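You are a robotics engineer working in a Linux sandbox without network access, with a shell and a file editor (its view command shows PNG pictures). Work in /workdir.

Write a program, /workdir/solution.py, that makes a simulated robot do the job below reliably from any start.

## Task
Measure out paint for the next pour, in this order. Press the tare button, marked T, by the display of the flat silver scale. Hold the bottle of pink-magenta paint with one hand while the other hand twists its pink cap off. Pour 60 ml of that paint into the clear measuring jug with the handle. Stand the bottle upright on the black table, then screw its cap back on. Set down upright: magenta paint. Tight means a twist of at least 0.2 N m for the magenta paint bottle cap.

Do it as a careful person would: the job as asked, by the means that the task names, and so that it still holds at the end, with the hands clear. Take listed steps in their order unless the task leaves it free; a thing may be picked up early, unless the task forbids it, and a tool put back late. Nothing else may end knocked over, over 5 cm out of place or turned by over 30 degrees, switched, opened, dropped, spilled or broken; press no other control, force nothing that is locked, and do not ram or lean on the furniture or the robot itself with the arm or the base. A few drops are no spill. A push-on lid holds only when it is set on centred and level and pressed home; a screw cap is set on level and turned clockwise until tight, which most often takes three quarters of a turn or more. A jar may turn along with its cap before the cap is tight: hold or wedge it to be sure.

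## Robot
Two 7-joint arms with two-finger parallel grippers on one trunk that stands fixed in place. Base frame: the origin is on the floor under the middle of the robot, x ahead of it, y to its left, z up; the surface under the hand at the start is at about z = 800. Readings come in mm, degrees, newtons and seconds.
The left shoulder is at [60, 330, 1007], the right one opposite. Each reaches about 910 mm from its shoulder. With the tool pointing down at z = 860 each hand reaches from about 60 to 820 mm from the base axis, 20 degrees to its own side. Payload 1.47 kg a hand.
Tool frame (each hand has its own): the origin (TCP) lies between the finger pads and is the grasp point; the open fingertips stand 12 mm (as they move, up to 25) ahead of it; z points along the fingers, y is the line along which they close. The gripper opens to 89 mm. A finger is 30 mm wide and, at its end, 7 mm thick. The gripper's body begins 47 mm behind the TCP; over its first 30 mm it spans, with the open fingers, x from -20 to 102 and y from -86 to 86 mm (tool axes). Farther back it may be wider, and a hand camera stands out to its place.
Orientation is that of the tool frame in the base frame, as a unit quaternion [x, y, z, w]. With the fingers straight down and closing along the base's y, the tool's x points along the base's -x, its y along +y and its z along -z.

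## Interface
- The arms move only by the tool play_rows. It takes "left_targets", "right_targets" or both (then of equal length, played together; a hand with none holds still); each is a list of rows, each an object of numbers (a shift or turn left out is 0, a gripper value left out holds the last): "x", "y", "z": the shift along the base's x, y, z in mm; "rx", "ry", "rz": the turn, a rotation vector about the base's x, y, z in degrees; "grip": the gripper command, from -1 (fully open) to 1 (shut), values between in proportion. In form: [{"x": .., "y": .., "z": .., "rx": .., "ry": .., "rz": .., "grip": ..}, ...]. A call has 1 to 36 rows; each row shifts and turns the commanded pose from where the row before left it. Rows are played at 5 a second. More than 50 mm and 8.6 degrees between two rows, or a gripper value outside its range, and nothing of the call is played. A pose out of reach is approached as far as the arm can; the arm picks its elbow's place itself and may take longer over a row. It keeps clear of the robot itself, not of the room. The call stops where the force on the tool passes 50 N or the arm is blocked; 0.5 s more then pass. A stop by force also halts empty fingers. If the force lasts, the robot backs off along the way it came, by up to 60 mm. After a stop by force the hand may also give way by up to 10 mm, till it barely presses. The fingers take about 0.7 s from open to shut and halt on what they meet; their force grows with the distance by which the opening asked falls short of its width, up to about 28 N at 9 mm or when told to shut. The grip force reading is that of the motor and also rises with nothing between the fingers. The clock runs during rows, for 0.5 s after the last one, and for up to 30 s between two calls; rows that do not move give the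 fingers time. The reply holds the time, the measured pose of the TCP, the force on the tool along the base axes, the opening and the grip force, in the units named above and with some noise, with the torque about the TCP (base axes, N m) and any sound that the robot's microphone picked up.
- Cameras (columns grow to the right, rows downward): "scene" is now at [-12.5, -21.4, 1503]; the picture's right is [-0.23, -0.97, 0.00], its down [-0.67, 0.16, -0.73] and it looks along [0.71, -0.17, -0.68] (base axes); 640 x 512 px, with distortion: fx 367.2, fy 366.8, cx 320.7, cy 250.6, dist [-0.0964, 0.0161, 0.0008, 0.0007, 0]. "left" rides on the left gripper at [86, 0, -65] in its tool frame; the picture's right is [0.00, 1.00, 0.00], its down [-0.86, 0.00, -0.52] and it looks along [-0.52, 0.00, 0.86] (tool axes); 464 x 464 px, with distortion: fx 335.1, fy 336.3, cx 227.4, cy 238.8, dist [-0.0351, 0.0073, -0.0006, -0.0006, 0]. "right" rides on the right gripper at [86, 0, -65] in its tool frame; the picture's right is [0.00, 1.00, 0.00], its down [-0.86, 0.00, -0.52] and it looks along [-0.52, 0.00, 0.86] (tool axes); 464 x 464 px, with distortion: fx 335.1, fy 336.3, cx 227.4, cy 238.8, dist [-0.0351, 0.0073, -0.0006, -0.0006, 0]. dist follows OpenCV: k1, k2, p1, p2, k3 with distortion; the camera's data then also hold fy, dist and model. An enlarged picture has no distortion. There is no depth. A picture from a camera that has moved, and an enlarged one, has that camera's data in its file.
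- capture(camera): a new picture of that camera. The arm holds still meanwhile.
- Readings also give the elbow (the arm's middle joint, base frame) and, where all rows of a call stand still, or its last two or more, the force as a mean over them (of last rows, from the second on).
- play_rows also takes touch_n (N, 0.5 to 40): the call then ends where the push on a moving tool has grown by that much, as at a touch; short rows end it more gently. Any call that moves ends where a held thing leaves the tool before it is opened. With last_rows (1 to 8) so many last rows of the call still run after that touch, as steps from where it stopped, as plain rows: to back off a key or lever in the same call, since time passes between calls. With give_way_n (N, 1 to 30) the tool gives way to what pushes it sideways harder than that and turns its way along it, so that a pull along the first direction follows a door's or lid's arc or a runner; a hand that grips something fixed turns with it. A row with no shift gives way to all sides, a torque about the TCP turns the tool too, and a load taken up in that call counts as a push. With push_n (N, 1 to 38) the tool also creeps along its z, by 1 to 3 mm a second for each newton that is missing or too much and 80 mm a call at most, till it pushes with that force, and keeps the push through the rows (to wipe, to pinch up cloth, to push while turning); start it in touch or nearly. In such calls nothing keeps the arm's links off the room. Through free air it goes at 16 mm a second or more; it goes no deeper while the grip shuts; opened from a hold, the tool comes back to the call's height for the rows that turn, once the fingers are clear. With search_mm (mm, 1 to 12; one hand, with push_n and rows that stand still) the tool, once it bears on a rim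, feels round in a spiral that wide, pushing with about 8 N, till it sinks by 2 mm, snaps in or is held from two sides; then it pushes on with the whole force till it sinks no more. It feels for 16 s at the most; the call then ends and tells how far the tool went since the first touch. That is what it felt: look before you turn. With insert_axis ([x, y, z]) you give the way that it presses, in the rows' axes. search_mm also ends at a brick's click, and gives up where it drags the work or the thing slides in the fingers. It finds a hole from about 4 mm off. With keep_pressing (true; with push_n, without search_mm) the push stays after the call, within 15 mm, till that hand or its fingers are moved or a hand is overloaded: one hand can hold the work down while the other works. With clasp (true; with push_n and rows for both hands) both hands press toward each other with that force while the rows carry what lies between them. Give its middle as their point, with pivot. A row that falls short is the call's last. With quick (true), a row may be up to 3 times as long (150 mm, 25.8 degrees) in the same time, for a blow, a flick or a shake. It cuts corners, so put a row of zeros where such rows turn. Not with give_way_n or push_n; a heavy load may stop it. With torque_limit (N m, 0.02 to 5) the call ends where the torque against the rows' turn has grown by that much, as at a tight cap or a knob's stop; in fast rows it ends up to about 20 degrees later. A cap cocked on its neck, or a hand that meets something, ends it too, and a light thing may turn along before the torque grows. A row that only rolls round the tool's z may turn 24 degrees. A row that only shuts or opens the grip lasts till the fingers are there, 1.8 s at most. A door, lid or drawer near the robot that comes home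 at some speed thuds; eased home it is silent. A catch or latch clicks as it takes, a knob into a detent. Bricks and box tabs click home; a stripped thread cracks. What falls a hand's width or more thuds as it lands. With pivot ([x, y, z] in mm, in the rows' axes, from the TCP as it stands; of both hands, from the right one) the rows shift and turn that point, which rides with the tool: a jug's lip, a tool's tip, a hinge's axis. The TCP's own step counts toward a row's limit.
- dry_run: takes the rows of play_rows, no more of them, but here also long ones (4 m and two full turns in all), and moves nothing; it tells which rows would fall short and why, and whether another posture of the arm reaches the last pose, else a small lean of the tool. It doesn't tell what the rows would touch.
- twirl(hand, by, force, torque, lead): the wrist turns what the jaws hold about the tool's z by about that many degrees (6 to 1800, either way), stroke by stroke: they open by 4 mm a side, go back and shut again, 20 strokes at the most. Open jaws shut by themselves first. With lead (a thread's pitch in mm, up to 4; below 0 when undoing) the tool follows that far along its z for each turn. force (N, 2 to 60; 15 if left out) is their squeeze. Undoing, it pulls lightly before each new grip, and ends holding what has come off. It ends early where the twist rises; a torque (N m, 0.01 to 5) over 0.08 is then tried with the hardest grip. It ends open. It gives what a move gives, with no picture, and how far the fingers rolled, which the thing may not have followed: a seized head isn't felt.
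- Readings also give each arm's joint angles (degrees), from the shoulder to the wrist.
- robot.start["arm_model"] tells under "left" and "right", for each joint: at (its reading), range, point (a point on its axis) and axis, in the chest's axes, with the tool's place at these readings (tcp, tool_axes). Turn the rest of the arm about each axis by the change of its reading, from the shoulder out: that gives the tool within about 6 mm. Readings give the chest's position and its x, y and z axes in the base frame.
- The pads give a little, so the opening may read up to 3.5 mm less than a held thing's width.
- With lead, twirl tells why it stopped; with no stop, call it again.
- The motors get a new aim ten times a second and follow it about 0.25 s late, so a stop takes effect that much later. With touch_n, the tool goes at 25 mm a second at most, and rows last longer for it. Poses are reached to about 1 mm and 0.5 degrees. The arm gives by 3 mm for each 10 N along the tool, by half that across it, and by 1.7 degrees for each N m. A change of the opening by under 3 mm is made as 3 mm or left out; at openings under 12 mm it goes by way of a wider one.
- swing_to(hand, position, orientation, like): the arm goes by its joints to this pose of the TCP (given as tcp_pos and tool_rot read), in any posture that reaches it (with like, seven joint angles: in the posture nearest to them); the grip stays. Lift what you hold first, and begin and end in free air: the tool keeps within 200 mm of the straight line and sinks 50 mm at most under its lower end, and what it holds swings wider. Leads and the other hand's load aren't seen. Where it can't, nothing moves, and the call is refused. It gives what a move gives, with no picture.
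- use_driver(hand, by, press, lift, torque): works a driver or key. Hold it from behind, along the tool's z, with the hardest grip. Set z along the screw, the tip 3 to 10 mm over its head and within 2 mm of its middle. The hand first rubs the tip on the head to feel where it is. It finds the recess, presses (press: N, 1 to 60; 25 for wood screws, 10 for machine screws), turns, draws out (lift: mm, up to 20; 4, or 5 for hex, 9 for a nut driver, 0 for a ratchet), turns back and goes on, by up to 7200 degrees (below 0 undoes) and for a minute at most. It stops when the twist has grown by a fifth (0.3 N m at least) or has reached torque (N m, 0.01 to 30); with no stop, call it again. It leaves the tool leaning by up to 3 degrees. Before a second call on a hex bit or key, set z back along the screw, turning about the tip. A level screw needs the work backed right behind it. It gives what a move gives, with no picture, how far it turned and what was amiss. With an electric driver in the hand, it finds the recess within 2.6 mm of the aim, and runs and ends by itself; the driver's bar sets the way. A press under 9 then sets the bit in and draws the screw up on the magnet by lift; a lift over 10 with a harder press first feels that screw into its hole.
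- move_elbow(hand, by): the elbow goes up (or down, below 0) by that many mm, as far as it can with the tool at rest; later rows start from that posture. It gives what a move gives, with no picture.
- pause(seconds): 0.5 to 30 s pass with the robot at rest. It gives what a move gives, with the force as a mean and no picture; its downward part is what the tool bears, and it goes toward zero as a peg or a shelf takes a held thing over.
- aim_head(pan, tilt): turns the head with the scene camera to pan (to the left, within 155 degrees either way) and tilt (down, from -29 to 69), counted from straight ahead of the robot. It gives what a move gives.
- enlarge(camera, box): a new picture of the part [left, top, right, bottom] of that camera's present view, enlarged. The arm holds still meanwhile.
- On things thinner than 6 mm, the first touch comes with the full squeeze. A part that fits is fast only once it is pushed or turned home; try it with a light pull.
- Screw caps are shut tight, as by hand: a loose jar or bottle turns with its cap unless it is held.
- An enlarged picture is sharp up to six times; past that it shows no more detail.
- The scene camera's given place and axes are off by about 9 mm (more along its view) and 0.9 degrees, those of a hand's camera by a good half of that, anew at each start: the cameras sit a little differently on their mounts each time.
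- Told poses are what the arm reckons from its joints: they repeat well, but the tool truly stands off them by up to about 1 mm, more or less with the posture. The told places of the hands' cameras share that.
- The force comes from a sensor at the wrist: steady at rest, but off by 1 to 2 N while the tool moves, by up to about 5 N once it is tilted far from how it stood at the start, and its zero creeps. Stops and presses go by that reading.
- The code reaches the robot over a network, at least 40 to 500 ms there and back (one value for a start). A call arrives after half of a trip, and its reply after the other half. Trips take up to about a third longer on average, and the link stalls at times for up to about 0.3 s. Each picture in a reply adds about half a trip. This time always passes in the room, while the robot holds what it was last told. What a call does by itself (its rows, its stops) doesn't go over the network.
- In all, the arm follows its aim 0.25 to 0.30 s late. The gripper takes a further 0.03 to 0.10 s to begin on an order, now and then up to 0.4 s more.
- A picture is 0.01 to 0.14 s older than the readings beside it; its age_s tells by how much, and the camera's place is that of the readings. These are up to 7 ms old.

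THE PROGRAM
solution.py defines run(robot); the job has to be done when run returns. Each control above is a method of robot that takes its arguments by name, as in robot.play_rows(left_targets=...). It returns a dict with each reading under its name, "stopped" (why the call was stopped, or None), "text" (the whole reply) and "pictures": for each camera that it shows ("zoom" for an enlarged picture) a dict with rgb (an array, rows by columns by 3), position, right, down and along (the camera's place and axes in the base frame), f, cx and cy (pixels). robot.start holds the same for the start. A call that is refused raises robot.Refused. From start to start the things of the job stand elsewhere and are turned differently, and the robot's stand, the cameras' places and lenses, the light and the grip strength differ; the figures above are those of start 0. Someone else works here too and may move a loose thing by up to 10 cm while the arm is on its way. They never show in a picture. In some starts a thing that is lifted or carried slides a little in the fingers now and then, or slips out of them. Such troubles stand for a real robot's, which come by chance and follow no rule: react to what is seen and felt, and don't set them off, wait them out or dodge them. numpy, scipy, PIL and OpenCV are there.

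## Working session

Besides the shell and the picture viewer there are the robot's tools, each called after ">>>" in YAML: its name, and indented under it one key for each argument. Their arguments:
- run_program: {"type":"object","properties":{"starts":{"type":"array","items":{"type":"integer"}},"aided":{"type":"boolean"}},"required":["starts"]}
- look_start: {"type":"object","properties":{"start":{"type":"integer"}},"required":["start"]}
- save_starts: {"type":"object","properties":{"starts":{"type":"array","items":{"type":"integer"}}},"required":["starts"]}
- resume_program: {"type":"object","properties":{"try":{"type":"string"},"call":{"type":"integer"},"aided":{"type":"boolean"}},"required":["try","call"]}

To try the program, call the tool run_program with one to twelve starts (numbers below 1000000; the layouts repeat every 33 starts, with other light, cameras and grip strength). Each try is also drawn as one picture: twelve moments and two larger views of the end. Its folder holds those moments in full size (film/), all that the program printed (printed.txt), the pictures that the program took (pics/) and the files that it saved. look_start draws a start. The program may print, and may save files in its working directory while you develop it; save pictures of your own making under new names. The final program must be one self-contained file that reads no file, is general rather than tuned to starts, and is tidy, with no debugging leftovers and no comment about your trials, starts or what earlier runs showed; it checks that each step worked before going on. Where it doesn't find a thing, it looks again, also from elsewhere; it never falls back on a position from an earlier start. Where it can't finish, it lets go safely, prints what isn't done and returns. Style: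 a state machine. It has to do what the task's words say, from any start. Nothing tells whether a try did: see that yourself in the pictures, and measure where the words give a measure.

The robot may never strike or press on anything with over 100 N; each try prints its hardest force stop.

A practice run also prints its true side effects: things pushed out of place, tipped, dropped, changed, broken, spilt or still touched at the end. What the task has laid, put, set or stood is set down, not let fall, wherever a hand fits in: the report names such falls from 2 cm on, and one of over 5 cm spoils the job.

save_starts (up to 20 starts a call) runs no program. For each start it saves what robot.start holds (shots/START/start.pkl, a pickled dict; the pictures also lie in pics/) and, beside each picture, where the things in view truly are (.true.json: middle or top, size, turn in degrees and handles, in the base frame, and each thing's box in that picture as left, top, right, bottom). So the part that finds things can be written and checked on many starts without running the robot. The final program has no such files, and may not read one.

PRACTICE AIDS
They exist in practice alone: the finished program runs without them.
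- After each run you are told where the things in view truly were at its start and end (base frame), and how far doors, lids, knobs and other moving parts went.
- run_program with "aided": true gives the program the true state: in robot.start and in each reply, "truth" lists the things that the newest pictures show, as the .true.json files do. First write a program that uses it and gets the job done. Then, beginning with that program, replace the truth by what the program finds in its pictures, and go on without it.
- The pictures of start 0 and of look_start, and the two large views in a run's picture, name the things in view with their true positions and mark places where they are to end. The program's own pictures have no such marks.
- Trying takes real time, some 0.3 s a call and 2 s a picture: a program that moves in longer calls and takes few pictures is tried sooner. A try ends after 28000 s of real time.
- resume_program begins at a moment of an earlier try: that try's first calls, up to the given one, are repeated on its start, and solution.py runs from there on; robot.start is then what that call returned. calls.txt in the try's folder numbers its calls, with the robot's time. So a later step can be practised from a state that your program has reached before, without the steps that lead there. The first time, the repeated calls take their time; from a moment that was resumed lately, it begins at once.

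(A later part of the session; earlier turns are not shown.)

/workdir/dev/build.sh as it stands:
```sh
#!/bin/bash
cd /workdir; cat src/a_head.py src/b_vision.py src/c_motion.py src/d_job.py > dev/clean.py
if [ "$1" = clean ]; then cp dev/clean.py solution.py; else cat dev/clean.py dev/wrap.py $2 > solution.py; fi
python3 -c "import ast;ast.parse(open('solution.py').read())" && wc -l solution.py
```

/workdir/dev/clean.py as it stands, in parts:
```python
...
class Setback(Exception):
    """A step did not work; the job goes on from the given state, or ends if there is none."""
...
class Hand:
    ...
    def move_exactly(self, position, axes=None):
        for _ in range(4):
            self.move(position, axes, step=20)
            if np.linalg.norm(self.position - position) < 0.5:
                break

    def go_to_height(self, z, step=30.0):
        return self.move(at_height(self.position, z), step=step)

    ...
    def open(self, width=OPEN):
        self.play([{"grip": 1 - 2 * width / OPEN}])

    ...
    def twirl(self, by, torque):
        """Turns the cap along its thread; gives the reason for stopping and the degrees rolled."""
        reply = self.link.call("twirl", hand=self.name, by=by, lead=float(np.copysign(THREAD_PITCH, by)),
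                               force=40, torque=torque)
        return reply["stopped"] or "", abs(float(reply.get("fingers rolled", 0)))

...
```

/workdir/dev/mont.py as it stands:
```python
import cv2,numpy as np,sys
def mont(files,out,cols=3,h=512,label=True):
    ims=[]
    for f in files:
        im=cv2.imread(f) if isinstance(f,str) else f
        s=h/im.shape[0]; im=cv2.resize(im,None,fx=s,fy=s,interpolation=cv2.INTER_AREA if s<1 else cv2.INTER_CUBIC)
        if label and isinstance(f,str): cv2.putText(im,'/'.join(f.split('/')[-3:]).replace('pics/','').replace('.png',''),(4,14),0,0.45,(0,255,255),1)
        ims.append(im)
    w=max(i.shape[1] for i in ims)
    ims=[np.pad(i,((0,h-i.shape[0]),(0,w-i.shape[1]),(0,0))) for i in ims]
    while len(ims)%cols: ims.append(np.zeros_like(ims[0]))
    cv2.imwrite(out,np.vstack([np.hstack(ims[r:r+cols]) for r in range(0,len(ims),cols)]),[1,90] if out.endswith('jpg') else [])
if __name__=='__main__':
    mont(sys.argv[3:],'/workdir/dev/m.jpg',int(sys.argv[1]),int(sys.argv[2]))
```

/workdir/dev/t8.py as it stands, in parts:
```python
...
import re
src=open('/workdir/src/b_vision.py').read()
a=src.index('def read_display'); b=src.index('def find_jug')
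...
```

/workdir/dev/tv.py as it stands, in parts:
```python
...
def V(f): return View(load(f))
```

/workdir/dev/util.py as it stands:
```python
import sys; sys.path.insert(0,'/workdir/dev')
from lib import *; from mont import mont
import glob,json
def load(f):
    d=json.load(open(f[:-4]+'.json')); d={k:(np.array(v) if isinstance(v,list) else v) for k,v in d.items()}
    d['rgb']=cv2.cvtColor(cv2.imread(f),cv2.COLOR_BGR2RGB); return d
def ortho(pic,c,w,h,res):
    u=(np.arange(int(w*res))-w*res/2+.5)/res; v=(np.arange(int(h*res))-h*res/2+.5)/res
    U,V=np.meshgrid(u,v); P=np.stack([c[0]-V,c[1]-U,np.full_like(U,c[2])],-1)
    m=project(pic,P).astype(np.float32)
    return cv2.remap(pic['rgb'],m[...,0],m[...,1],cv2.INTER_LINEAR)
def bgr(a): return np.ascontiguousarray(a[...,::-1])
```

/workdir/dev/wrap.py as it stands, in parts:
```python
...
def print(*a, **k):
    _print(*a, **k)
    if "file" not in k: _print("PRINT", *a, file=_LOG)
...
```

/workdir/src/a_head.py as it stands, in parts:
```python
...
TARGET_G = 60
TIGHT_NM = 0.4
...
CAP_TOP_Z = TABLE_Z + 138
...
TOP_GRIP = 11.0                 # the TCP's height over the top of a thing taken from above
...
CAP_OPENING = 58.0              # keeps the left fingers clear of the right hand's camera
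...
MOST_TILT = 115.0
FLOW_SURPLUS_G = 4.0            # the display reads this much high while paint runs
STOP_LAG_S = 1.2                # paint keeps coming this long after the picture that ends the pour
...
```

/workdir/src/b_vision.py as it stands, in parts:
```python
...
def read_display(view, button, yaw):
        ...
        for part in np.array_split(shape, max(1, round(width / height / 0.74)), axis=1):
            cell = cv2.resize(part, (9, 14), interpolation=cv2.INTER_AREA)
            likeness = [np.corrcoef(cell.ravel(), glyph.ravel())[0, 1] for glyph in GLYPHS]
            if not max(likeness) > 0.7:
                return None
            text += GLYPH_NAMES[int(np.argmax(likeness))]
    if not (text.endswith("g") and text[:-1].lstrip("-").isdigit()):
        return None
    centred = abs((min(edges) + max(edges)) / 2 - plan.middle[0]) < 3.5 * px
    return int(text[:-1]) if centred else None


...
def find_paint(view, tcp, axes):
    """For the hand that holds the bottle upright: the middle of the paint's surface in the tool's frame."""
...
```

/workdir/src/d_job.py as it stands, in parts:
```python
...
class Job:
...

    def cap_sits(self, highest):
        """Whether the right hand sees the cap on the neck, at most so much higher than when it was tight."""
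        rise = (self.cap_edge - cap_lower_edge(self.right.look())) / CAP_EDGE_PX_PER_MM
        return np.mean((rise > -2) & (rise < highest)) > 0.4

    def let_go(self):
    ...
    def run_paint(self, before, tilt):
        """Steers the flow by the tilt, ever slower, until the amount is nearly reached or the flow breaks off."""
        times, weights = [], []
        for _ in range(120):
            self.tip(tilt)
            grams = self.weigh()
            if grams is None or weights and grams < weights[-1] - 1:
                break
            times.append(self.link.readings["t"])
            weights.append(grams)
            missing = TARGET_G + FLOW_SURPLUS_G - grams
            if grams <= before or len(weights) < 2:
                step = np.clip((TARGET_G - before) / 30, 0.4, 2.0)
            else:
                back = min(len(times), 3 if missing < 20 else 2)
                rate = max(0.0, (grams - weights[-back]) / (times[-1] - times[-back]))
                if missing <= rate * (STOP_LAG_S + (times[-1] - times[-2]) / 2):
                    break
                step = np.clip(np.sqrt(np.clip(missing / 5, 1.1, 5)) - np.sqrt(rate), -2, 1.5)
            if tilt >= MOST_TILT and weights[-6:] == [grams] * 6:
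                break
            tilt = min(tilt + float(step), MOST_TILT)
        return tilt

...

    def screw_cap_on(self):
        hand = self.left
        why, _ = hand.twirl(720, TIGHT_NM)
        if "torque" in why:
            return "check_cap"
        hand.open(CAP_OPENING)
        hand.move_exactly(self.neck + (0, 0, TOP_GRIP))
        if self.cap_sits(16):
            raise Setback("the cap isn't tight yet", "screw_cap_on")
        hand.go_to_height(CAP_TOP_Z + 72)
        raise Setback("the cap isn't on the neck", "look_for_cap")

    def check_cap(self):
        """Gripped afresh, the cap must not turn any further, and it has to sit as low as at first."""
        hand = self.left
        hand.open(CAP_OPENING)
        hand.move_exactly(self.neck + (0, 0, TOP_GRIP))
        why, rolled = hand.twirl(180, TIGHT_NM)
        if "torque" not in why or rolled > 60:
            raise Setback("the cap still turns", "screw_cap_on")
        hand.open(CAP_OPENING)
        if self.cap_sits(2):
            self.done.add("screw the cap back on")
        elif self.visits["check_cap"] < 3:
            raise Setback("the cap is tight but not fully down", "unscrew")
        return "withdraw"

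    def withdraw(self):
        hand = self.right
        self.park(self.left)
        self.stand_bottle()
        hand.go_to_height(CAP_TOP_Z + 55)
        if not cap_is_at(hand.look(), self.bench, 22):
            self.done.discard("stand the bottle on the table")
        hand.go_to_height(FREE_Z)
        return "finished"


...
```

```bash
cd /workdir && python3 - <<'EOF'
import re
p='src/d_job.py'; s=open(p).read()
s=s.replace("""        return np.mean((rise > -2) & (rise < highest)) > 0.4
""","""        return -2 < rise < highest
""")
old=s[s.index("    def screw_cap_on(self):"):s.index("    def withdraw(self):")]
new='''    def screw_cap_on(self):
        why, _ = self.left.twirl(720, TIGHT_NM)
        if "torque" in why:
            return "check_cap"
        self.leave_cap()
        if not self.cap_sits(16):
            raise Setback("the cap isn't on the neck", "look_for_cap")
        self.left.move_exactly(self.neck + (0, 0, TOP_GRIP))
        raise Setback("the cap isn't tight yet", "screw_cap_on")

    def check_cap(self):
        """Gripped afresh, the cap must not turn any further, and it has to sit as low as at first."""
        hand = self.left
        hand.open(CAP_OPENING)
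        hand.move_exactly(self.neck + (0, 0, TOP_GRIP))
        why, rolled = hand.twirl(180, TIGHT_NM)
        if "torque" not in why or rolled > 60:
            raise Setback("the cap still turns", "screw_cap_on")
        self.leave_cap()
        if self.cap_sits(2):
            self.done.add("screw the cap back on")
        elif self.visits["check_cap"] < 3:
            raise Setback("the cap is tight but not fully down", "uncap")
        return "withdraw"

'''
s=s.replace(old,new)
s=s.replace('''    def cap_sits(self, highest):''','''    def leave_cap(self):
        """Takes the left fingers off the cap and out of the right hand's view of it."""
        self.left.open(CAP_OPENING)
        self.left.go_to_height(CAP_TOP_Z + 72)

    def cap_sits(self, highest):''')
s=s.replace("""            missing = TARGET_G + FLOW_SURPLUS_G - grams
""","""            streaming = max(np.diff(weights), default=0) >= 4
            missing = TARGET_G + FLOW_SURPLUS_G * streaming - grams
""")
open(p,'w').write(s)
p='src/b_vision.py'; s=open(p).read()
s=s.replace("< 3.5 * px\n    return int","< 4.8 * px\n    return int")
open(p,'w').write(s)
EOF
cat dev/wrap.py; cat dev/pourlog.py; ls runs | tail -30; python3 dev/pourlog.py $(ls runs | grep ^018) 2>&1 | cut -c1-600
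```

```text
# ---- development wrapper: logs every call, with a hard call budget
import sys as _sys
np.set_printoptions(precision=1, suppress=True, linewidth=200)
_LOG = open("log.txt", "w", buffering=1)
def _log(*a): print(*a, file=_LOG)
class _Budget(BaseException): pass
_call = Link.call
_count = [0]
def _logged(self, name, **k):
    _count[0] += 1
    if _count[0] > 900: raise _Budget()
    r = _call(self, name, **k)
    who, f = [], _sys._getframe(1)
    while f and f.f_code.co_name != "run": who.append(f.f_code.co_name); f = f.f_back
    who = ">".join([w for w in who[::-1] if w not in ("play", "_fn", "move", "look", "enlarge")][:3])
    hand = k.get("hand") or ("left" if "left_targets" in k else "right" if "right_targets" in k else None)
    line = f"{_count[0]} t={self.readings['t']} {who} {name}"
    if hand:
        line += f" {hand[0].upper()} p={r[hand+'_tcp_pos']} w={r[hand+'_gripper_width']} F={r[hand+'_ft_force']} q={[round(v) for v in r[hand+'_joint angles']]} el={[round(v) for v in r[hand+'_elbow']]}"
    if r.get("stopped"): line += " STOP " + r["stopped"][:110]
    for l in r["text"].split("\n"):
        if l.startswith(("heard", "fingers rolled", "the left tool went")) or "short" in l: line += " | " + l[:150]
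    for t in r.get("truth", []):
        if "magenta" in t["name"]: line += f" [{t['name'][-3:]} {t['centre']} tilt {t.get('tilt')}]"
    _log(line)
    return r
Link.call = _logged
def _trace(name):
    f = globals()[name]
    def _fn(*a, **k):
        v = f(*a, **k); _log("     ", name, "->", v); return v
    globals()[name] = _fn
for _n in ("read_display", "find_jug", "find_button", "find_cap", "find_foot", "find_paint", "cap_lower_edge"): _trace(_n)
_tip = Job.tip
def _fn(self, tilt):
    _log(f"      TILT {tilt:.1f}"); return _tip(self, tilt)
Job.tip = _fn
_loc = Hand.locate
def _fn(self, *a, **k):
    v = _loc(self, *a, **k); _log("   LOCATE ->", v); return v
Hand.locate = _fn
_print = print
def print(*a, **k):
    _print(*a, **k)
    if "file" not in k: _print("PRINT", *a, file=_LOG)
_run = run
def run(robot):
    try: _run(robot)
    except _Budget: print("BUDGET EXCEEDED")
import re,sys
for d in sys.argv[1:]:
    out=[];t=None;q=None
    for l in open(f'/workdir/runs/{d}/log.txt'):
        m=re.match(r'\d+ t=([\d.]+) (\S+)',l)
        if m: t=float(m.group(1)); who=m.group(2)
        m=re.search(r'TILT ([\d.]+)',l)
        if m: q=float(m.group(1))
        m=re.search(r'\[tle \[.*?\] tilt (\d+)',l)
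        if m and 'TILT' not in open(f'/workdir/runs/{d}/log.txt').read(): q=int(m.group(1))
        m=re.search(r'read_display -> (\S+)',l)
        if m and who.startswith('pour'): out.append((t,q,m.group(1),'*' if 'rest' in who else ''))
    if not out: continue
    k=next((i for i,o in enumerate(out) if o[2] not in('0','None')),len(out))
    print(d,f't0={out[0][0]} n={len(out)}:',' '.join(f"{o[3]}{o[1]}°:{o[2]}" for o in out[max(0,k-2):]),f'tend={out[-1][0]}')
010_start26
010_start29
010_start3
010_start32
010_start6
010_start8
011_start0
012_start0
013_start0
014_start0
015_start0
016_start0
016_start1
016_start10
016_start2
016_start3
016_start6
017_start3
018_start1
018_start11
018_start12
018_start2
018_start26
018_start29
018_start3
018_start4
018_start5
018_start7
018_start8
018_start9
018_start1 t0=183.2 n=54: 78.0°:0 80.0°:0 82.0°:5 82.2°:13 82.0°:18 82.1°:22 82.6°:25 83.3°:29 83.7°:33 84.2°:37 84.6°:41 84.9°:45 85.1°:48 85.2°:51 85.2°:54 85.1°:56 85.0°:58 84.8°:59 84.7°:60 84.9°:61 85.1°:62 85.2°:56 *70.2°:57 *70.2°:57 *70.2°:57 83.2°:57 83.6°:57 84.0°:57 84.4°:58 84.9°:58 85.4°:59 85.8°:59 86.2°:61 86.4°:62 *71.4°:63 *71.4°:63 *71.4°:63 tend=262.4
018_start11 t0=190.8 n=46: 74.0°:0 76.0°:0 78.0°:2 79.0°:7 79.4°:12 79.7°:None *64.7°:18 *64.7°:18 *64.7°:18 77.7°:18 79.1°:18 80.5°:24 80.6°:30 80.8°:33 81.6°:37 82.2°:41 82.6°:45 82.9°:48 83.0°:52 82.9°:55 82.7°:57 82.5°:59 82.3°:60 82.3°:61 82.5°:62 82.7°:62 83.2°:63 83.6°:64 *68.6°:60 *68.6°:60 *68.6°:60 tend=264.9
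018_start12 t0=173.9 n=46: 76.0°:0 78.0°:0 80.0°:5 80.0°:12 79.6°:17 79.6°:20 80.2°:23 80.8°:26 81.3°:29 81.9°:33 82.2°:37 82.4°:41 82.5°:44 82.8°:47 83.0°:50 82.9°:52 82.9°:54 82.9°:56 82.8°:57 82.8°:58 82.9°:60 82.8°:60 82.8°:61 83.2°:62 83.2°:62 83.6°:63 83.9°:64 *68.9°:60 *68.9°:60 *68.9°:60 tend=228.4
018_start2 t0=197.8 n=43: 76.0°:0 78.0°:0 80.0°:2 81.0°:8 81.2°:14 81.3°:19 81.6°:23 82.1°:27 82.6°:31 83.1°:34 83.8°:39 84.1°:43 84.4°:47 84.6°:50 84.6°:53 84.6°:56 84.4°:58 84.1°:59 84.1°:60 84.3°:61 84.5°:62 84.6°:62 85.1°:63 85.5°:64 *70.5°:60 *70.5°:60 *70.5°:60 tend=261.6
018_start26 t0=196.3 n=41: 74.0°:0 76.0°:0 78.0°:2 78.9°:7 79.1°:12 79.3°:17 79.5°:21 79.9°:24 80.6°:27 81.2°:31 81.7°:35 82.1°:40 82.2°:43 82.7°:48 82.7°:51 82.5°:54 82.4°:56 82.2°:57 82.2°:58 82.4°:59 82.6°:60 82.7°:61 82.9°:63 *67.9°:58 *67.9°:58 *67.9°:58 tend=251.8
018_start29 t0=163.3 n=48: 78.0°:0 80.0°:0 82.0°:3 82.4°:9 82.1°:14 81.8°:18 81.9°:21 82.4°:23 83.1°:25 83.8°:28 84.2°:32 84.4°:36 84.5°:39 84.9°:42 85.2°:45 85.3°:48 85.3°:51 85.1°:52 85.2°:54 85.3°:56 85.1°:57 85.0°:58 85.1°:59 85.1°:60 85.1°:61 85.2°:61 85.7°:62 86.0°:57 *71.0°:59 *71.0°:59 *71.0°:59 tend=214.5
018_start3 t0=183.5 n=50: 74.0°:0 76.0°:0 78.0°:2 78.9°:9 78.7°:14 78.9°:18 79.2°:22 79.6°:25 80.2°:28 80.9°:33 81.0°:37 81.4°:41 81.7°:44 82.2°:47 82.4°:50 82.4°:53 82.3°:55 82.2°:57 82.0°:59 81.8°:61 *66.8°:55 *66.8°:55 *66.8°:55 79.8°:55 80.2°:55 80.6°:55 81.0°:55 81.4°:56 82.0°:56 82.6°:57 83.1°:59 83.0°:66 *68.0°:61 *68.0°:61 *68.0°:61 tend=254.1
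018_start4 t0=173.5 n=44: 78.0°:0 80.0°:0 82.0°:7 81.7°:16 81.1°:20 81.4°:23 82.0°:26 82.6°:29 83.1°:32 83.7°:36 84.2°:40 84.4°:44 84.4°:48 84.3°:51 84.1°:53 84.2°:55 84.1°:56 84.2°:57 84.5°:59 84.3°:60 84.2°:61 84.3°:61 84.7°:62 85.1°:63 *70.1°:58 *70.1°:58 *70.1°:58 tend=228.4
018_start5 t0=175.0 n=60: 78.0°:0 80.0°:0 82.0°:6 81.7°:14 81.1°:18 81.2°:21 81.7°:24 82.2°:26 82.9°:29 83.4°:33 83.6°:36 84.1°:40 84.2°:43 84.5°:46 84.6°:49 84.6°:51 84.6°:53 84.6°:56 84.3°:57 84.0°:59 83.8°:60 83.7°:61 83.7°:61 84.1°:61 85.1°:56 *70.1°:57 *70.1°:57 *70.1°:57 83.1°:57 83.5°:57 83.9°:57 84.3°:58 84.7°:58 85.1°:59 85.4°:60 85.4°:61 85.4°:62 85.5°:62 85.8°:63 86.2°:65 *71.2°:66 *71.2°:66 *71.2°:66 tend=245.1
018_start7 t0=176.5 n=59: 80.0°:0 82.0°:0 84.0°:5 84.1°:12 83.7°:18 83.5°:21 84.0°:23 84.8°:26 85.5°:30 85.7°:34 85.9°:38 86.3°:41 86.8°:44 87.0°:47 87.1°:50 87.1°:52 87.0°:54 87.1°:56 87.0°:57 86.9°:59 86.8°:60 86.6°:61 86.7°:62 86.7°:60 *71.7°:57 *71.7°:57 *71.7°:57 84.7°:57 85.1°:57 85.5°:57 85.9°:57 86.3°:57 86.7°:58 87.1°:58 87.5°:59 87.8°:60 87.9°:61 88.0°:67 *73.0°:63 *73.0°:63 *73.0°:63 tend=248.7
018_start8 t0=171.9 n=51: 80.0°:0 82.0°:0 84.0°:2 84.7°:7 84.7°:13 84.4°:16 84.8°:19 85.2°:22 85.6°:24 86.4°:28 86.5°:31 87.0°:34 87.4°:37 87.7°:41 87.9°:44 88.0°:47 88.1°:50 87.9°:52 87.8°:53 88.0°:55 88.0°:56 88.0°:57 88.2°:59 88.0°:60 87.7°:61 87.8°:61 88.1°:62 88.4°:62 88.7°:63 89.0°:64 *74.0°:60 *74.0°:60 *74.0°:60 tend=225.3
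018_start9 t0=179.8 n=45: 80.0°:0 82.0°:0 84.0°:6 83.9°:14 83.3°:20 83.2°:22 84.1°:25 84.7°:28 85.3°:31 85.8°:36 85.9°:40 86.2°:44 86.4°:47 86.5°:50 86.5°:52 86.5°:54 86.6°:56 86.5°:57 86.5°:59 86.4°:60 86.3°:60 86.7°:61 87.0°:62 87.1°:63 *72.1°:58 *72.1°:58 *72.1°:58 tend=235.4
```

```bash
cd /workdir && sed -i 's/^FLOW_SURPLUS_G = 4.0 /FLOW_SURPLUS_G = 5.0 /' src/a_head.py && grep -n FLOW_SURPLUS src/*.py && ls runs/018_start2 runs/018_start2/pics | head -150 | tr '\n' ' '; grep -n "find_paint\|find_foot\|cap_lower" runs/018_start2/log.txt; cat dev/tv.py; ls dev notes* 2>/dev/null
```

```text
src/a_head.py:48:FLOW_SURPLUS_G = 5.0            # the display reads this much high while paint runs
src/d_job.py:389:            missing = TARGET_G + FLOW_SURPLUS_G * streaming - grams
runs/018_start2: calls.txt film film.png log.txt pics printed.txt solution.py  runs/018_start2/pics: 000_left.json 000_left.png 000_right.json 000_right.png 000_scene.json 000_scene.png 005_scene.json 005_scene.png 006_zoom.json 006_zoom.png 011_right.json 011_right.png 013_right.json 013_right.png 016_right.json 016_right.png 030_zoom.json 030_zoom.png 032_zoom.json 032_zoom.png 035_zoom.json 035_zoom.png 036_zoom.json 036_zoom.png 038_scene.json 038_scene.png 043_right.json 043_right.png 045_right.json 045_right.png 048_right.json 048_right.png 053_right.json 053_right.png 079_right.json 079_right.png 088_right.json 088_right.png 096_right.json 096_right.png 102_left.json 102_left.png 104_left.json 104_left.png 106_left.json 106_left.png 111_left.json 111_left.png 128_right.json 128_right.png 130_right.json 130_right.png 132_right.json 132_right.png 135_zoom.json 135_zoom.png 136_right.json 136_right.png 140_zoom.json 140_zoom.png 142_zoom.json 142_zoom.png 145_zoom.json 145_zoom.png 147_zoom.json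 147_zoom.png 149_zoom.json 149_zoom.png 151_zoom.json 151_zoom.png 153_zoom.json 153_zoom.png 155_zoom.json 155_zoom.png 157_zoom.json 157_zoom.png 159_zoom.json 159_zoom.png 162_zoom.json 162_zoom.png 164_zoom.json 164_zoom.png 166_zoom.json 166_zoom.png 168_zoom.json 168_zoom.png 170_zoom.json 170_zoom.png 172_zoom.json 172_zoom.png 174_zoom.json 174_zoom.png 176_zoom.json 176_zoom.png 178_zoom.json 178_zoom.png 181_zoom.json 181_zoom.png 183_zoom.json 183_zoom.png 185_zoom.json 185_zoom.png 187_zoom.json 187_zoom.png 189_zoom.json 189_zoom.png 191_zoom.json 191_zoom.png 193_zoom.json 193_zoom.png 195_zoom.json 195_zoom.png 197_zoom.json 197_zoom.png 200_zoom.json 200_zoom.png 202_zoom.json 202_zoom.png 204_zoom.json 204_zoom.png 206_zoom.json 206_zoom.png 208_zoom.json 208_zoom.png 210_zoom.json 210_zoom.png 212_zoom.json 212_zoom.png 214_zoom.json 214_zoom.png 216_zoom.json 216_zoom.png 218_zoom.json 218_zoom.png 221_zoom.json 221_zoom.png 223_zoom.json 223_zoom.png 226_zoom.json 226_zoom.png 89:      find_foot -> [419.8 -29.5 801. ]
97:      cap_lower_edge -> [174. 181. 186. 189. 191. 193. 195. 195. 196. 196. 196. 196. 196. 195. 202. 214. 227.]
129:      cap_lower_edge -> [ nan  nan  nan  nan  nan  nan  nan  nan  nan  nan  nan  nan  nan  nan  nan  nan 227.]
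132:      find_paint -> [18.   3.  -0.5]
135:      find_paint -> [15.   2.   2.5]
141:      find_paint -> [15.   2.   2.5]
333:      find_foot -> [419.8 -28.5 801. ]
371:      cap_lower_edge -> [128. 158. 162. 164. 166. 168. 169. 170. 171. 171. 171. 171. 171. 170. 169. 168. 166.]
381:      cap_lower_edge -> [170. 177. 181. 184. 186. 188. 190. 190. 191. 191. 191. 191.  96. 193.  nan  nan 235.]
import sys; sys.path.insert(0,'/workdir/dev')
from util import load,glob,json,bgr
import time
exec(open('/workdir/src/a_head.py').read()+open('/workdir/src/b_vision.py').read())
np.set_printoptions(precision=1,suppress=True,linewidth=200)
def V(f): return View(load(f))
dev:
build.sh
clean.py
e1.py
e2.py
e3.py
e4.py
e5.py
e6.py
e7.py
e8.py
e9.py
grid.py
k2.py
kin.py
lg.sh
lib.py
m.jpg
m2.jpg
mont.py
pourlog.py
sheet0.jpg
sheet1.jpg
sheet2.jpg
summ.py
t1.py
t2.py
t3.py
t4.py
t5.py
t6.py
t7.py
t8.py
tv.py
util.py
wrap.py
x1.py
x2.py
```

```bash
cd /workdir && cat > dev/t9.py <<'EOF'
exec(open('/workdir/dev/tv.py').read())
import re
for run in sorted(glob.glob('/workdir/runs/018_*')):
    L=open(run+'/log.txt').read().split('\n')
    out=[]
    for i,l in enumerate(L):
        if ' capture' in l and ('hold_bottle' in l or 'regrip_bottle' in l or 'check_cap' in l or 'carry_to_jug' in l or 'lay_cap' in l):
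            n=int(l.split()[0]); f=f'{run}/pics/{n:03d}_right.png'
            st=l.split()[2]
            if not ('lay_cap' in st or 'check_cap' in st): continue
            import os
            if not os.path.exists(f): out.append((n,'nofile')); continue
            v=V(f)
            # tool pose from camera
            right,down,along=v.axes
            # tool axes
            M=np.array([[0,1,0],[-0.857,0,-0.515],[-0.515,0,0.857]])
            axes=(M.T@v.axes).T
            tcp=v.origin-axes@np.array([86,0,-65])
            out.append((n,find_paint(v,tcp,axes)))
    print(run[-12:],out,open(run+'/printed.txt').read().split('\n')[0][:60])
EOF
python3 dev/t9.py; ls runs/018_start2/pics | grep right.png | tr '\n' ' '
```

```text
s/018_start1 [(98, 'nofile'), (271, 'nofile')] The scale shows 63 g of paint.
/018_start11 [(101, 'nofile'), (255, 'nofile')] The scale shows 60 g of paint.
/018_start12 [(99, 'nofile'), (249, 'nofile')] The scale shows 60 g of paint.
s/018_start2 [(104, 'nofile'), (256, 'nofile')] The scale shows 60 g of paint.
/018_start26 [(100, 'nofile'), (251, 'nofile')] The scale shows 58 g of paint.
/018_start29 [(93, 'nofile'), (254, 'nofile'), (262, 'nofile'), (289, 'nofile'), (297, 'nofile'), (330, 'nofile')] The scale shows 59 g of paint.
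s/018_start3 [(104, 'nofile'), (264, 'nofile')] The scale shows 61 g of paint.
s/018_start4 [(98, 'nofile'), (253, 'nofile')] The scale shows 58 g of paint.
s/018_start5 [(96, 'nofile'), (281, 'nofile')] The scale shows 66 g of paint.
s/018_start7 [(98, 'nofile'), (288, 'nofile')] The scale shows 63 g of paint.
s/018_start8 [(103, 'nofile'), (266, 'nofile'), (274, 'nofile'), (306, array([-19.5,  -6. ,  -0.5])), (314, 'nofile'), (347, 'nofile')] The scale shows 60 g of paint.
s/018_start9 [(96, 'nofile'), (243, 'nofile')] The scale shows 58 g of paint.
000_right.png 011_right.png 013_right.png 016_right.png 043_right.png 045_right.png 048_right.png 053_right.png 079_right.png 088_right.png 096_right.png 128_right.png 130_right.png 132_right.png 136_right.png 247_right.png 283_right.png 293_right.png 300_right.png 
```

```bash
cd /workdir && cat > dev/t9.py <<'EOF'
exec(open('/workdir/dev/tv.py').read())
for run in sorted(glob.glob('/workdir/runs/018_*')):
    out=[]
    for f in sorted(glob.glob(run+'/pics/*_right.png')):
        v=V(f)
        M=np.array([[0,1,0],[-0.857,0,-0.515],[-0.515,0,0.857]])
        axes=(M.T@v.axes).T
        tcp=v.origin-axes@np.array([86,0,-65])
        if abs(tcp[2]-858)<4 and abs(axes[2,0]-1)<0.01 and int(f[-13:-10])>100:
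            out.append(f"{f[-13:-10]}:{find_paint(v,tcp,axes)}")
    print(run[-8:],*out,open(run+'/printed.txt').read().split('\n')[0][15:22])
EOF
python3 dev/t9.py; python3 dev/mont.py 3 464 runs/018_start2/pics/096_right.png runs/018_start2/pics/128_right.png runs/018_start2/pics/300_right.png
```

```text
8_start1 120:[21.  -0.  -3.5] 122:[21.   0.  -3.5] 264:[19.5  4.  17.5] 297:[-6.   1.  -0.5] 307:[-6.   1.  -0.5]  63 g o
_start11 123:[25.5  3.  11.5] 125:[25.5  3.  11.5] 251:[28.5  8.  16. ] 284:[-7.5  4.  17.5] 291:[-9.   3.  17.5]  60 g o
_start12 120:[19.5 -3.  11.5] 122:[19.5 -3.  11.5] 243:[25.5  4.  16. ] 276:[-7.5 -2.  13. ] 283:[-7.5 -2.  13. ]  60 g o
8_start2 128:[18.   2.  -0.5] 130:[18.   2.  -0.5] 247:[21.   6.  17.5] 283:[-12.   2.   7.] 293:[-10.5   2.    5.5]  60 g o
_start26 122:[19.5 -1.   7. ] 124:[19.5 -1.   7. ] 237:[24.   5.  17.5] 241:[24.   3.  17.5] 277:[-4.5  0.   2.5] 285:[-3.  0.  1.]  58 g o
_start29 112:[13.5 -3.  -2. ] 114:[13.5 -3.  -2. ] 240:[18.   5.  17.5] 276:[-13.5  -3.   -0.5] 287:[-16.5  -3.    2.5] 296:[-16.5  -3.    2.5] 319:[-16.5  -3.    2.5] 326:[-12.  -3.  -2.] 335:[-15.  -3.   1.] 361:[-15.  -3.   1.] 371:[-13.5  -3.   -0.5]  59 g o
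8_start3 126:[31.5  4.   5.5] 128:[31.5  4.   5.5] 262:[30.   5.  17.5] 293:[-1.5  5.   8.5] 300:[-3.   5.  11.5]  61 g o
8_start4 118:[13.5  2.   8.5] 120:[13.5  2.   8.5] 240:[24. -8. 16.] 245:[22.5 -7.  16. ] 276:[-16.5   2.   16. ] 287:[-16.5   2.   16. ]  58 g o
8_start5 116:[19.5  3.   1. ] 118:[19.5  3.   1. ] 271:[19.5  7.  17.5] 308:[-13.5   3.    8.5] 315:[-12.    3.    5.5]  66 g o
8_start7 117:[ 6. -4.  7.] 119:[ 6. -4.  7.] 271:[13.5  1.  17.5] 276:[13.5  1.  17.5] 311:[-22.5  -4.   11.5] 321:[-22.5  -4.   11.5]  63 g o
8_start8 122:[ 1.5 -6.   2.5] 124:[ 1.5 -5.   2.5] 257:[ 9.  -0.  17.5] 290:[-22.5  -6.    2.5] 297:[-24.  -6.   4.] 306:[-19.5  -6.   -0.5] 331:[-19.5  -6.   -0.5] 341:[-21.  -6.   1.] 350:[-19.5  -6.   -0.5] 378:[-24.  -6.   4.] 386:[-22.5  -6.    2.5]  60 g o
8_start9 117:[12. -2.  7.] 119:[16.5 -1.   1. ] 237:[21.   5.  17.5] 269:[-12.  -1.   7.] 276:[-13.5  -2.   10. ]  58 g o
```

View /workdir/dev/m.jpg

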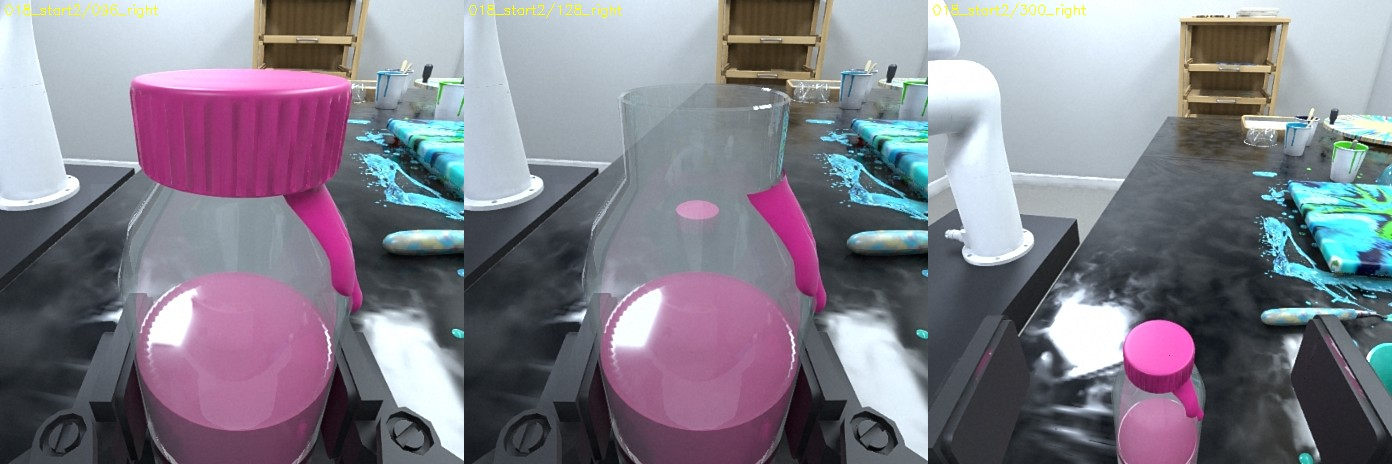

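```bash
cd /workdir && python3 -c "
import json
d=json.load(open('shots/2/pics/000_scene.true.json'))
print(json.dumps(d)[:3000])
"; grep -il "ml\b" -r shots/*/pics/*.json runs/*/printed.txt runs/*/calls.txt 2>/dev/null | head; ls runs/018_start2/film
```

```text
{"time_s": 0.0, "things": [{"name": "scale tare button", "centre": [444.0, -535.0, 819.0], "handles": [[444.0, -535.0, 821.0]], "moves": "slides", "axis": [0.0, 0.0, -1.0], "now": -0.0, "shut_open": [0.0, 2.0], "box": [462, 281, 470, 286]}, {"name": "magenta paint bottle", "centre": [499.0, -52.0, 867.0], "size": [56.0, 56.0, 135.0], "yaw": 0.0, "tilt": 0, "foot_top_z": [800.0, 935.0], "box": [283, 271, 307, 308]}, {"name": "measuring jug", "centre": [548.0, -495.0, 890.0], "size": [173.0, 120.0, 145.0], "yaw": -90.0, "tilt": 0, "foot_top_z": [818.0, 963.0], "handles": [[548.0, -575.0, 898.0]], "box": [416, 211, 477, 273]}, {"name": "painting table", "centre": [750.0, 350.0, 400.0], "size": [1907.0, 1007.0, 800.0], "yaw": -90.0, "tilt": 0, "foot_top_z": [0.0, 800.0], "box": [-16, 161, 523, 499]}, {"name": "magenta paint bottle cap", "centre": [499.0, -52.0, 931.0], "size": [38.0, 38.0, 15.0], "yaw": 0.0, "tilt": 0, "foot_top_z": [923.0, 938.0], "box": [285, 262, 302, 277]}, {"name": "aqua stirring stick", "centre": [591.0, 12.0, 853.0], "size": [2.0, 10.0, 114.0], "yaw": -107.0, "tilt": 32, "foot_top_z": [804.0, 902.0]}, {"name": "aqua paint cup", "centre": [595.0, 23.0, 840.0], "size": [68.0, 68.0, 80.0], "yaw": -90.0, "tilt": 0, "foot_top_z": [800.0, 880.0], "box": [251, 252, 277, 285]}]}
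00_0s.png
01_16s.png
02_35s.png
03_56s.png
04_77s.png
05_105s.png
06_124s.png
07_176s.png
08_226s.png
09_281s.png
10_329s.png
11_406s.png
```

```bash
cd /workdir && python3 dev/mont.py 2 700 runs/018_start2/pics/135_zoom.png runs/018_start2/pics/226_zoom.png; python3 -c "
from PIL import Image
print(Image.open('/workdir/runs/018_start2/film.png').size, Image.open('/workdir/runs/018_start2/film/11_406s.png').size)"
```

```text
(1280, 1000) (640, 400)
```

View /workdir/dev/m.jpg

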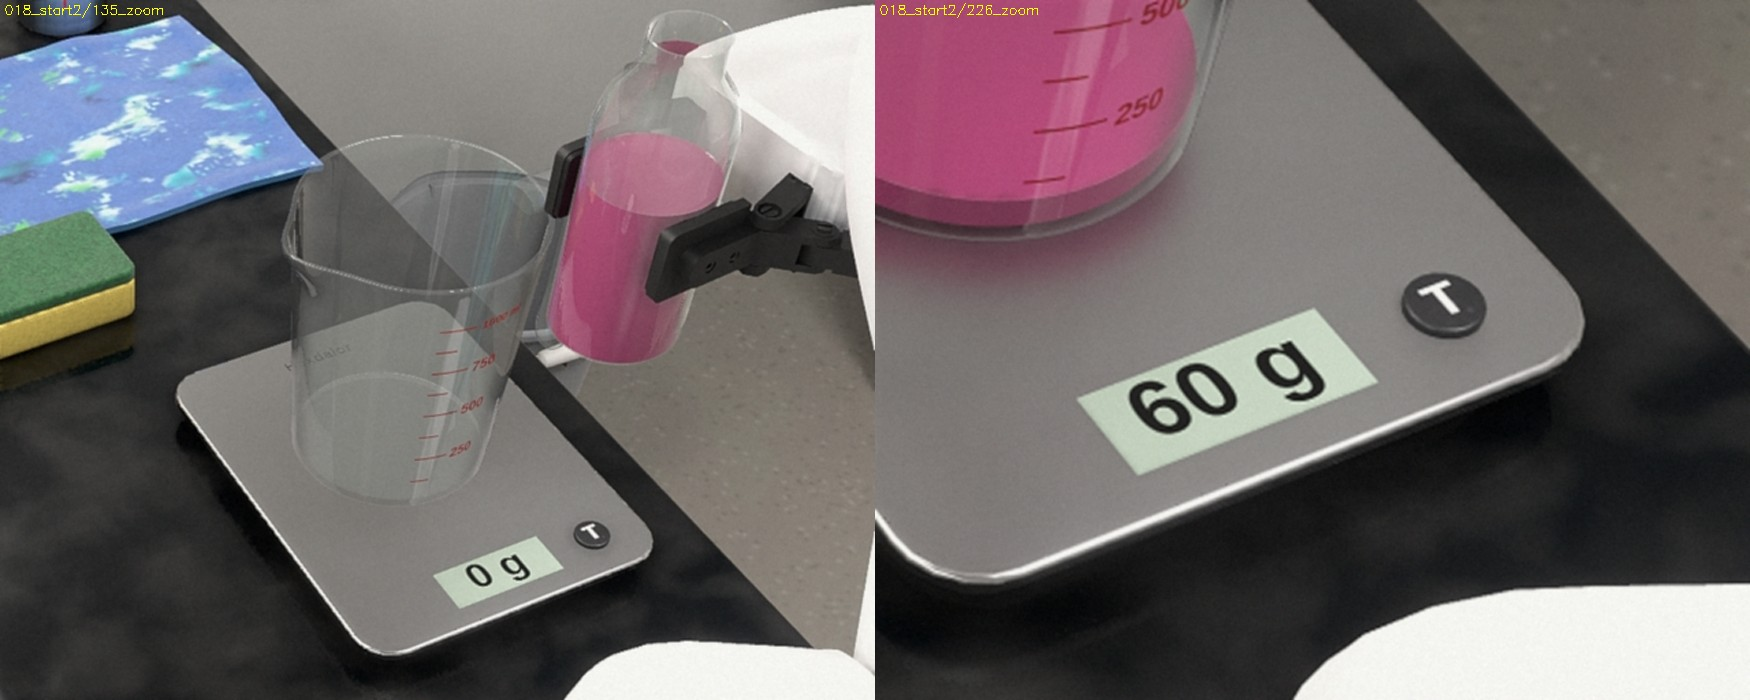

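View /workdir/runs/018_start2/film.png

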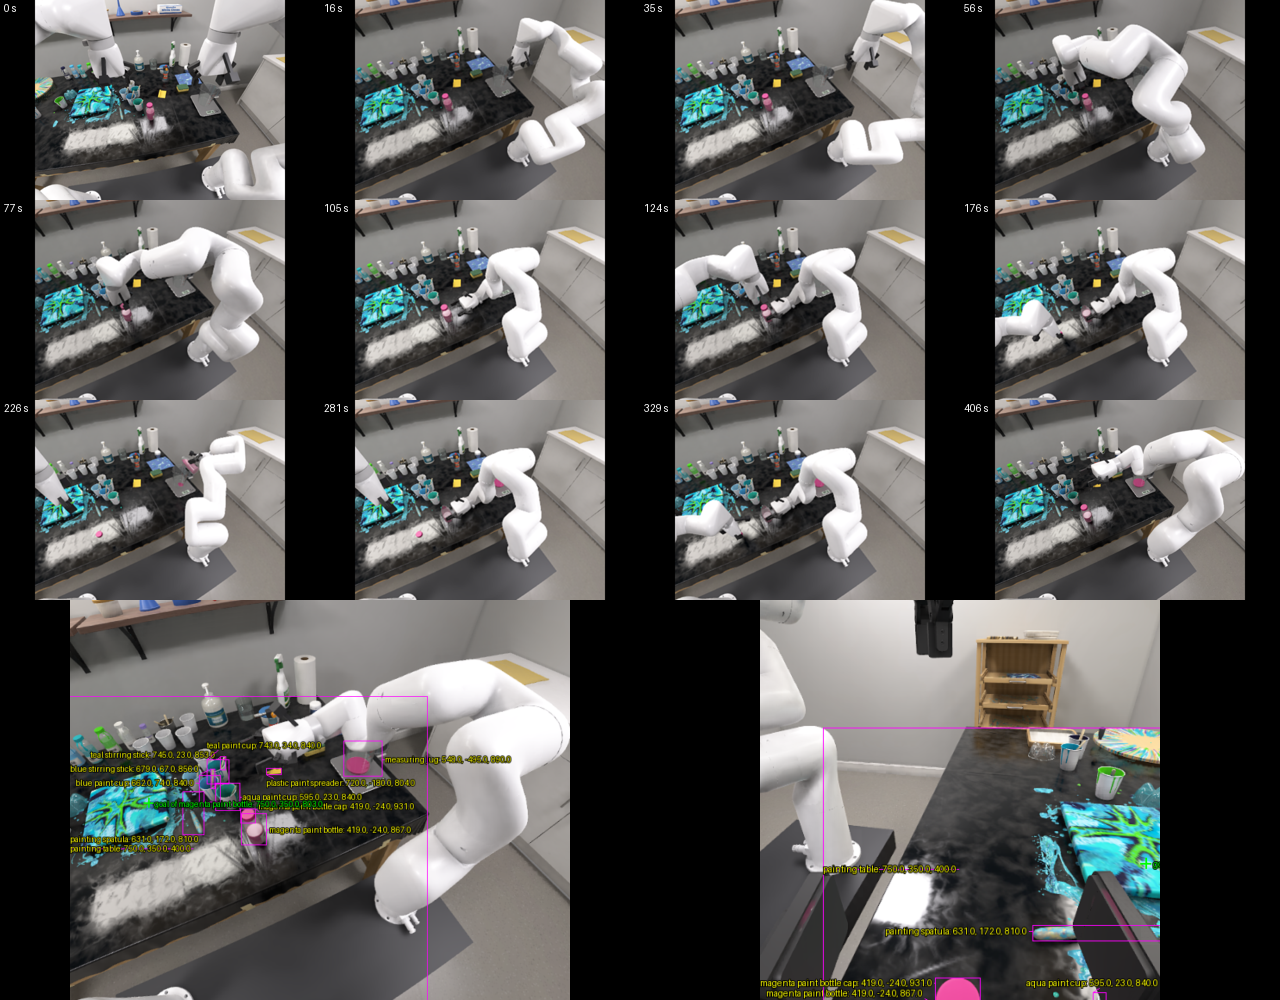

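```bash
cd /workdir && dev/build.sh dev
```

```text
1080 solution.py
```

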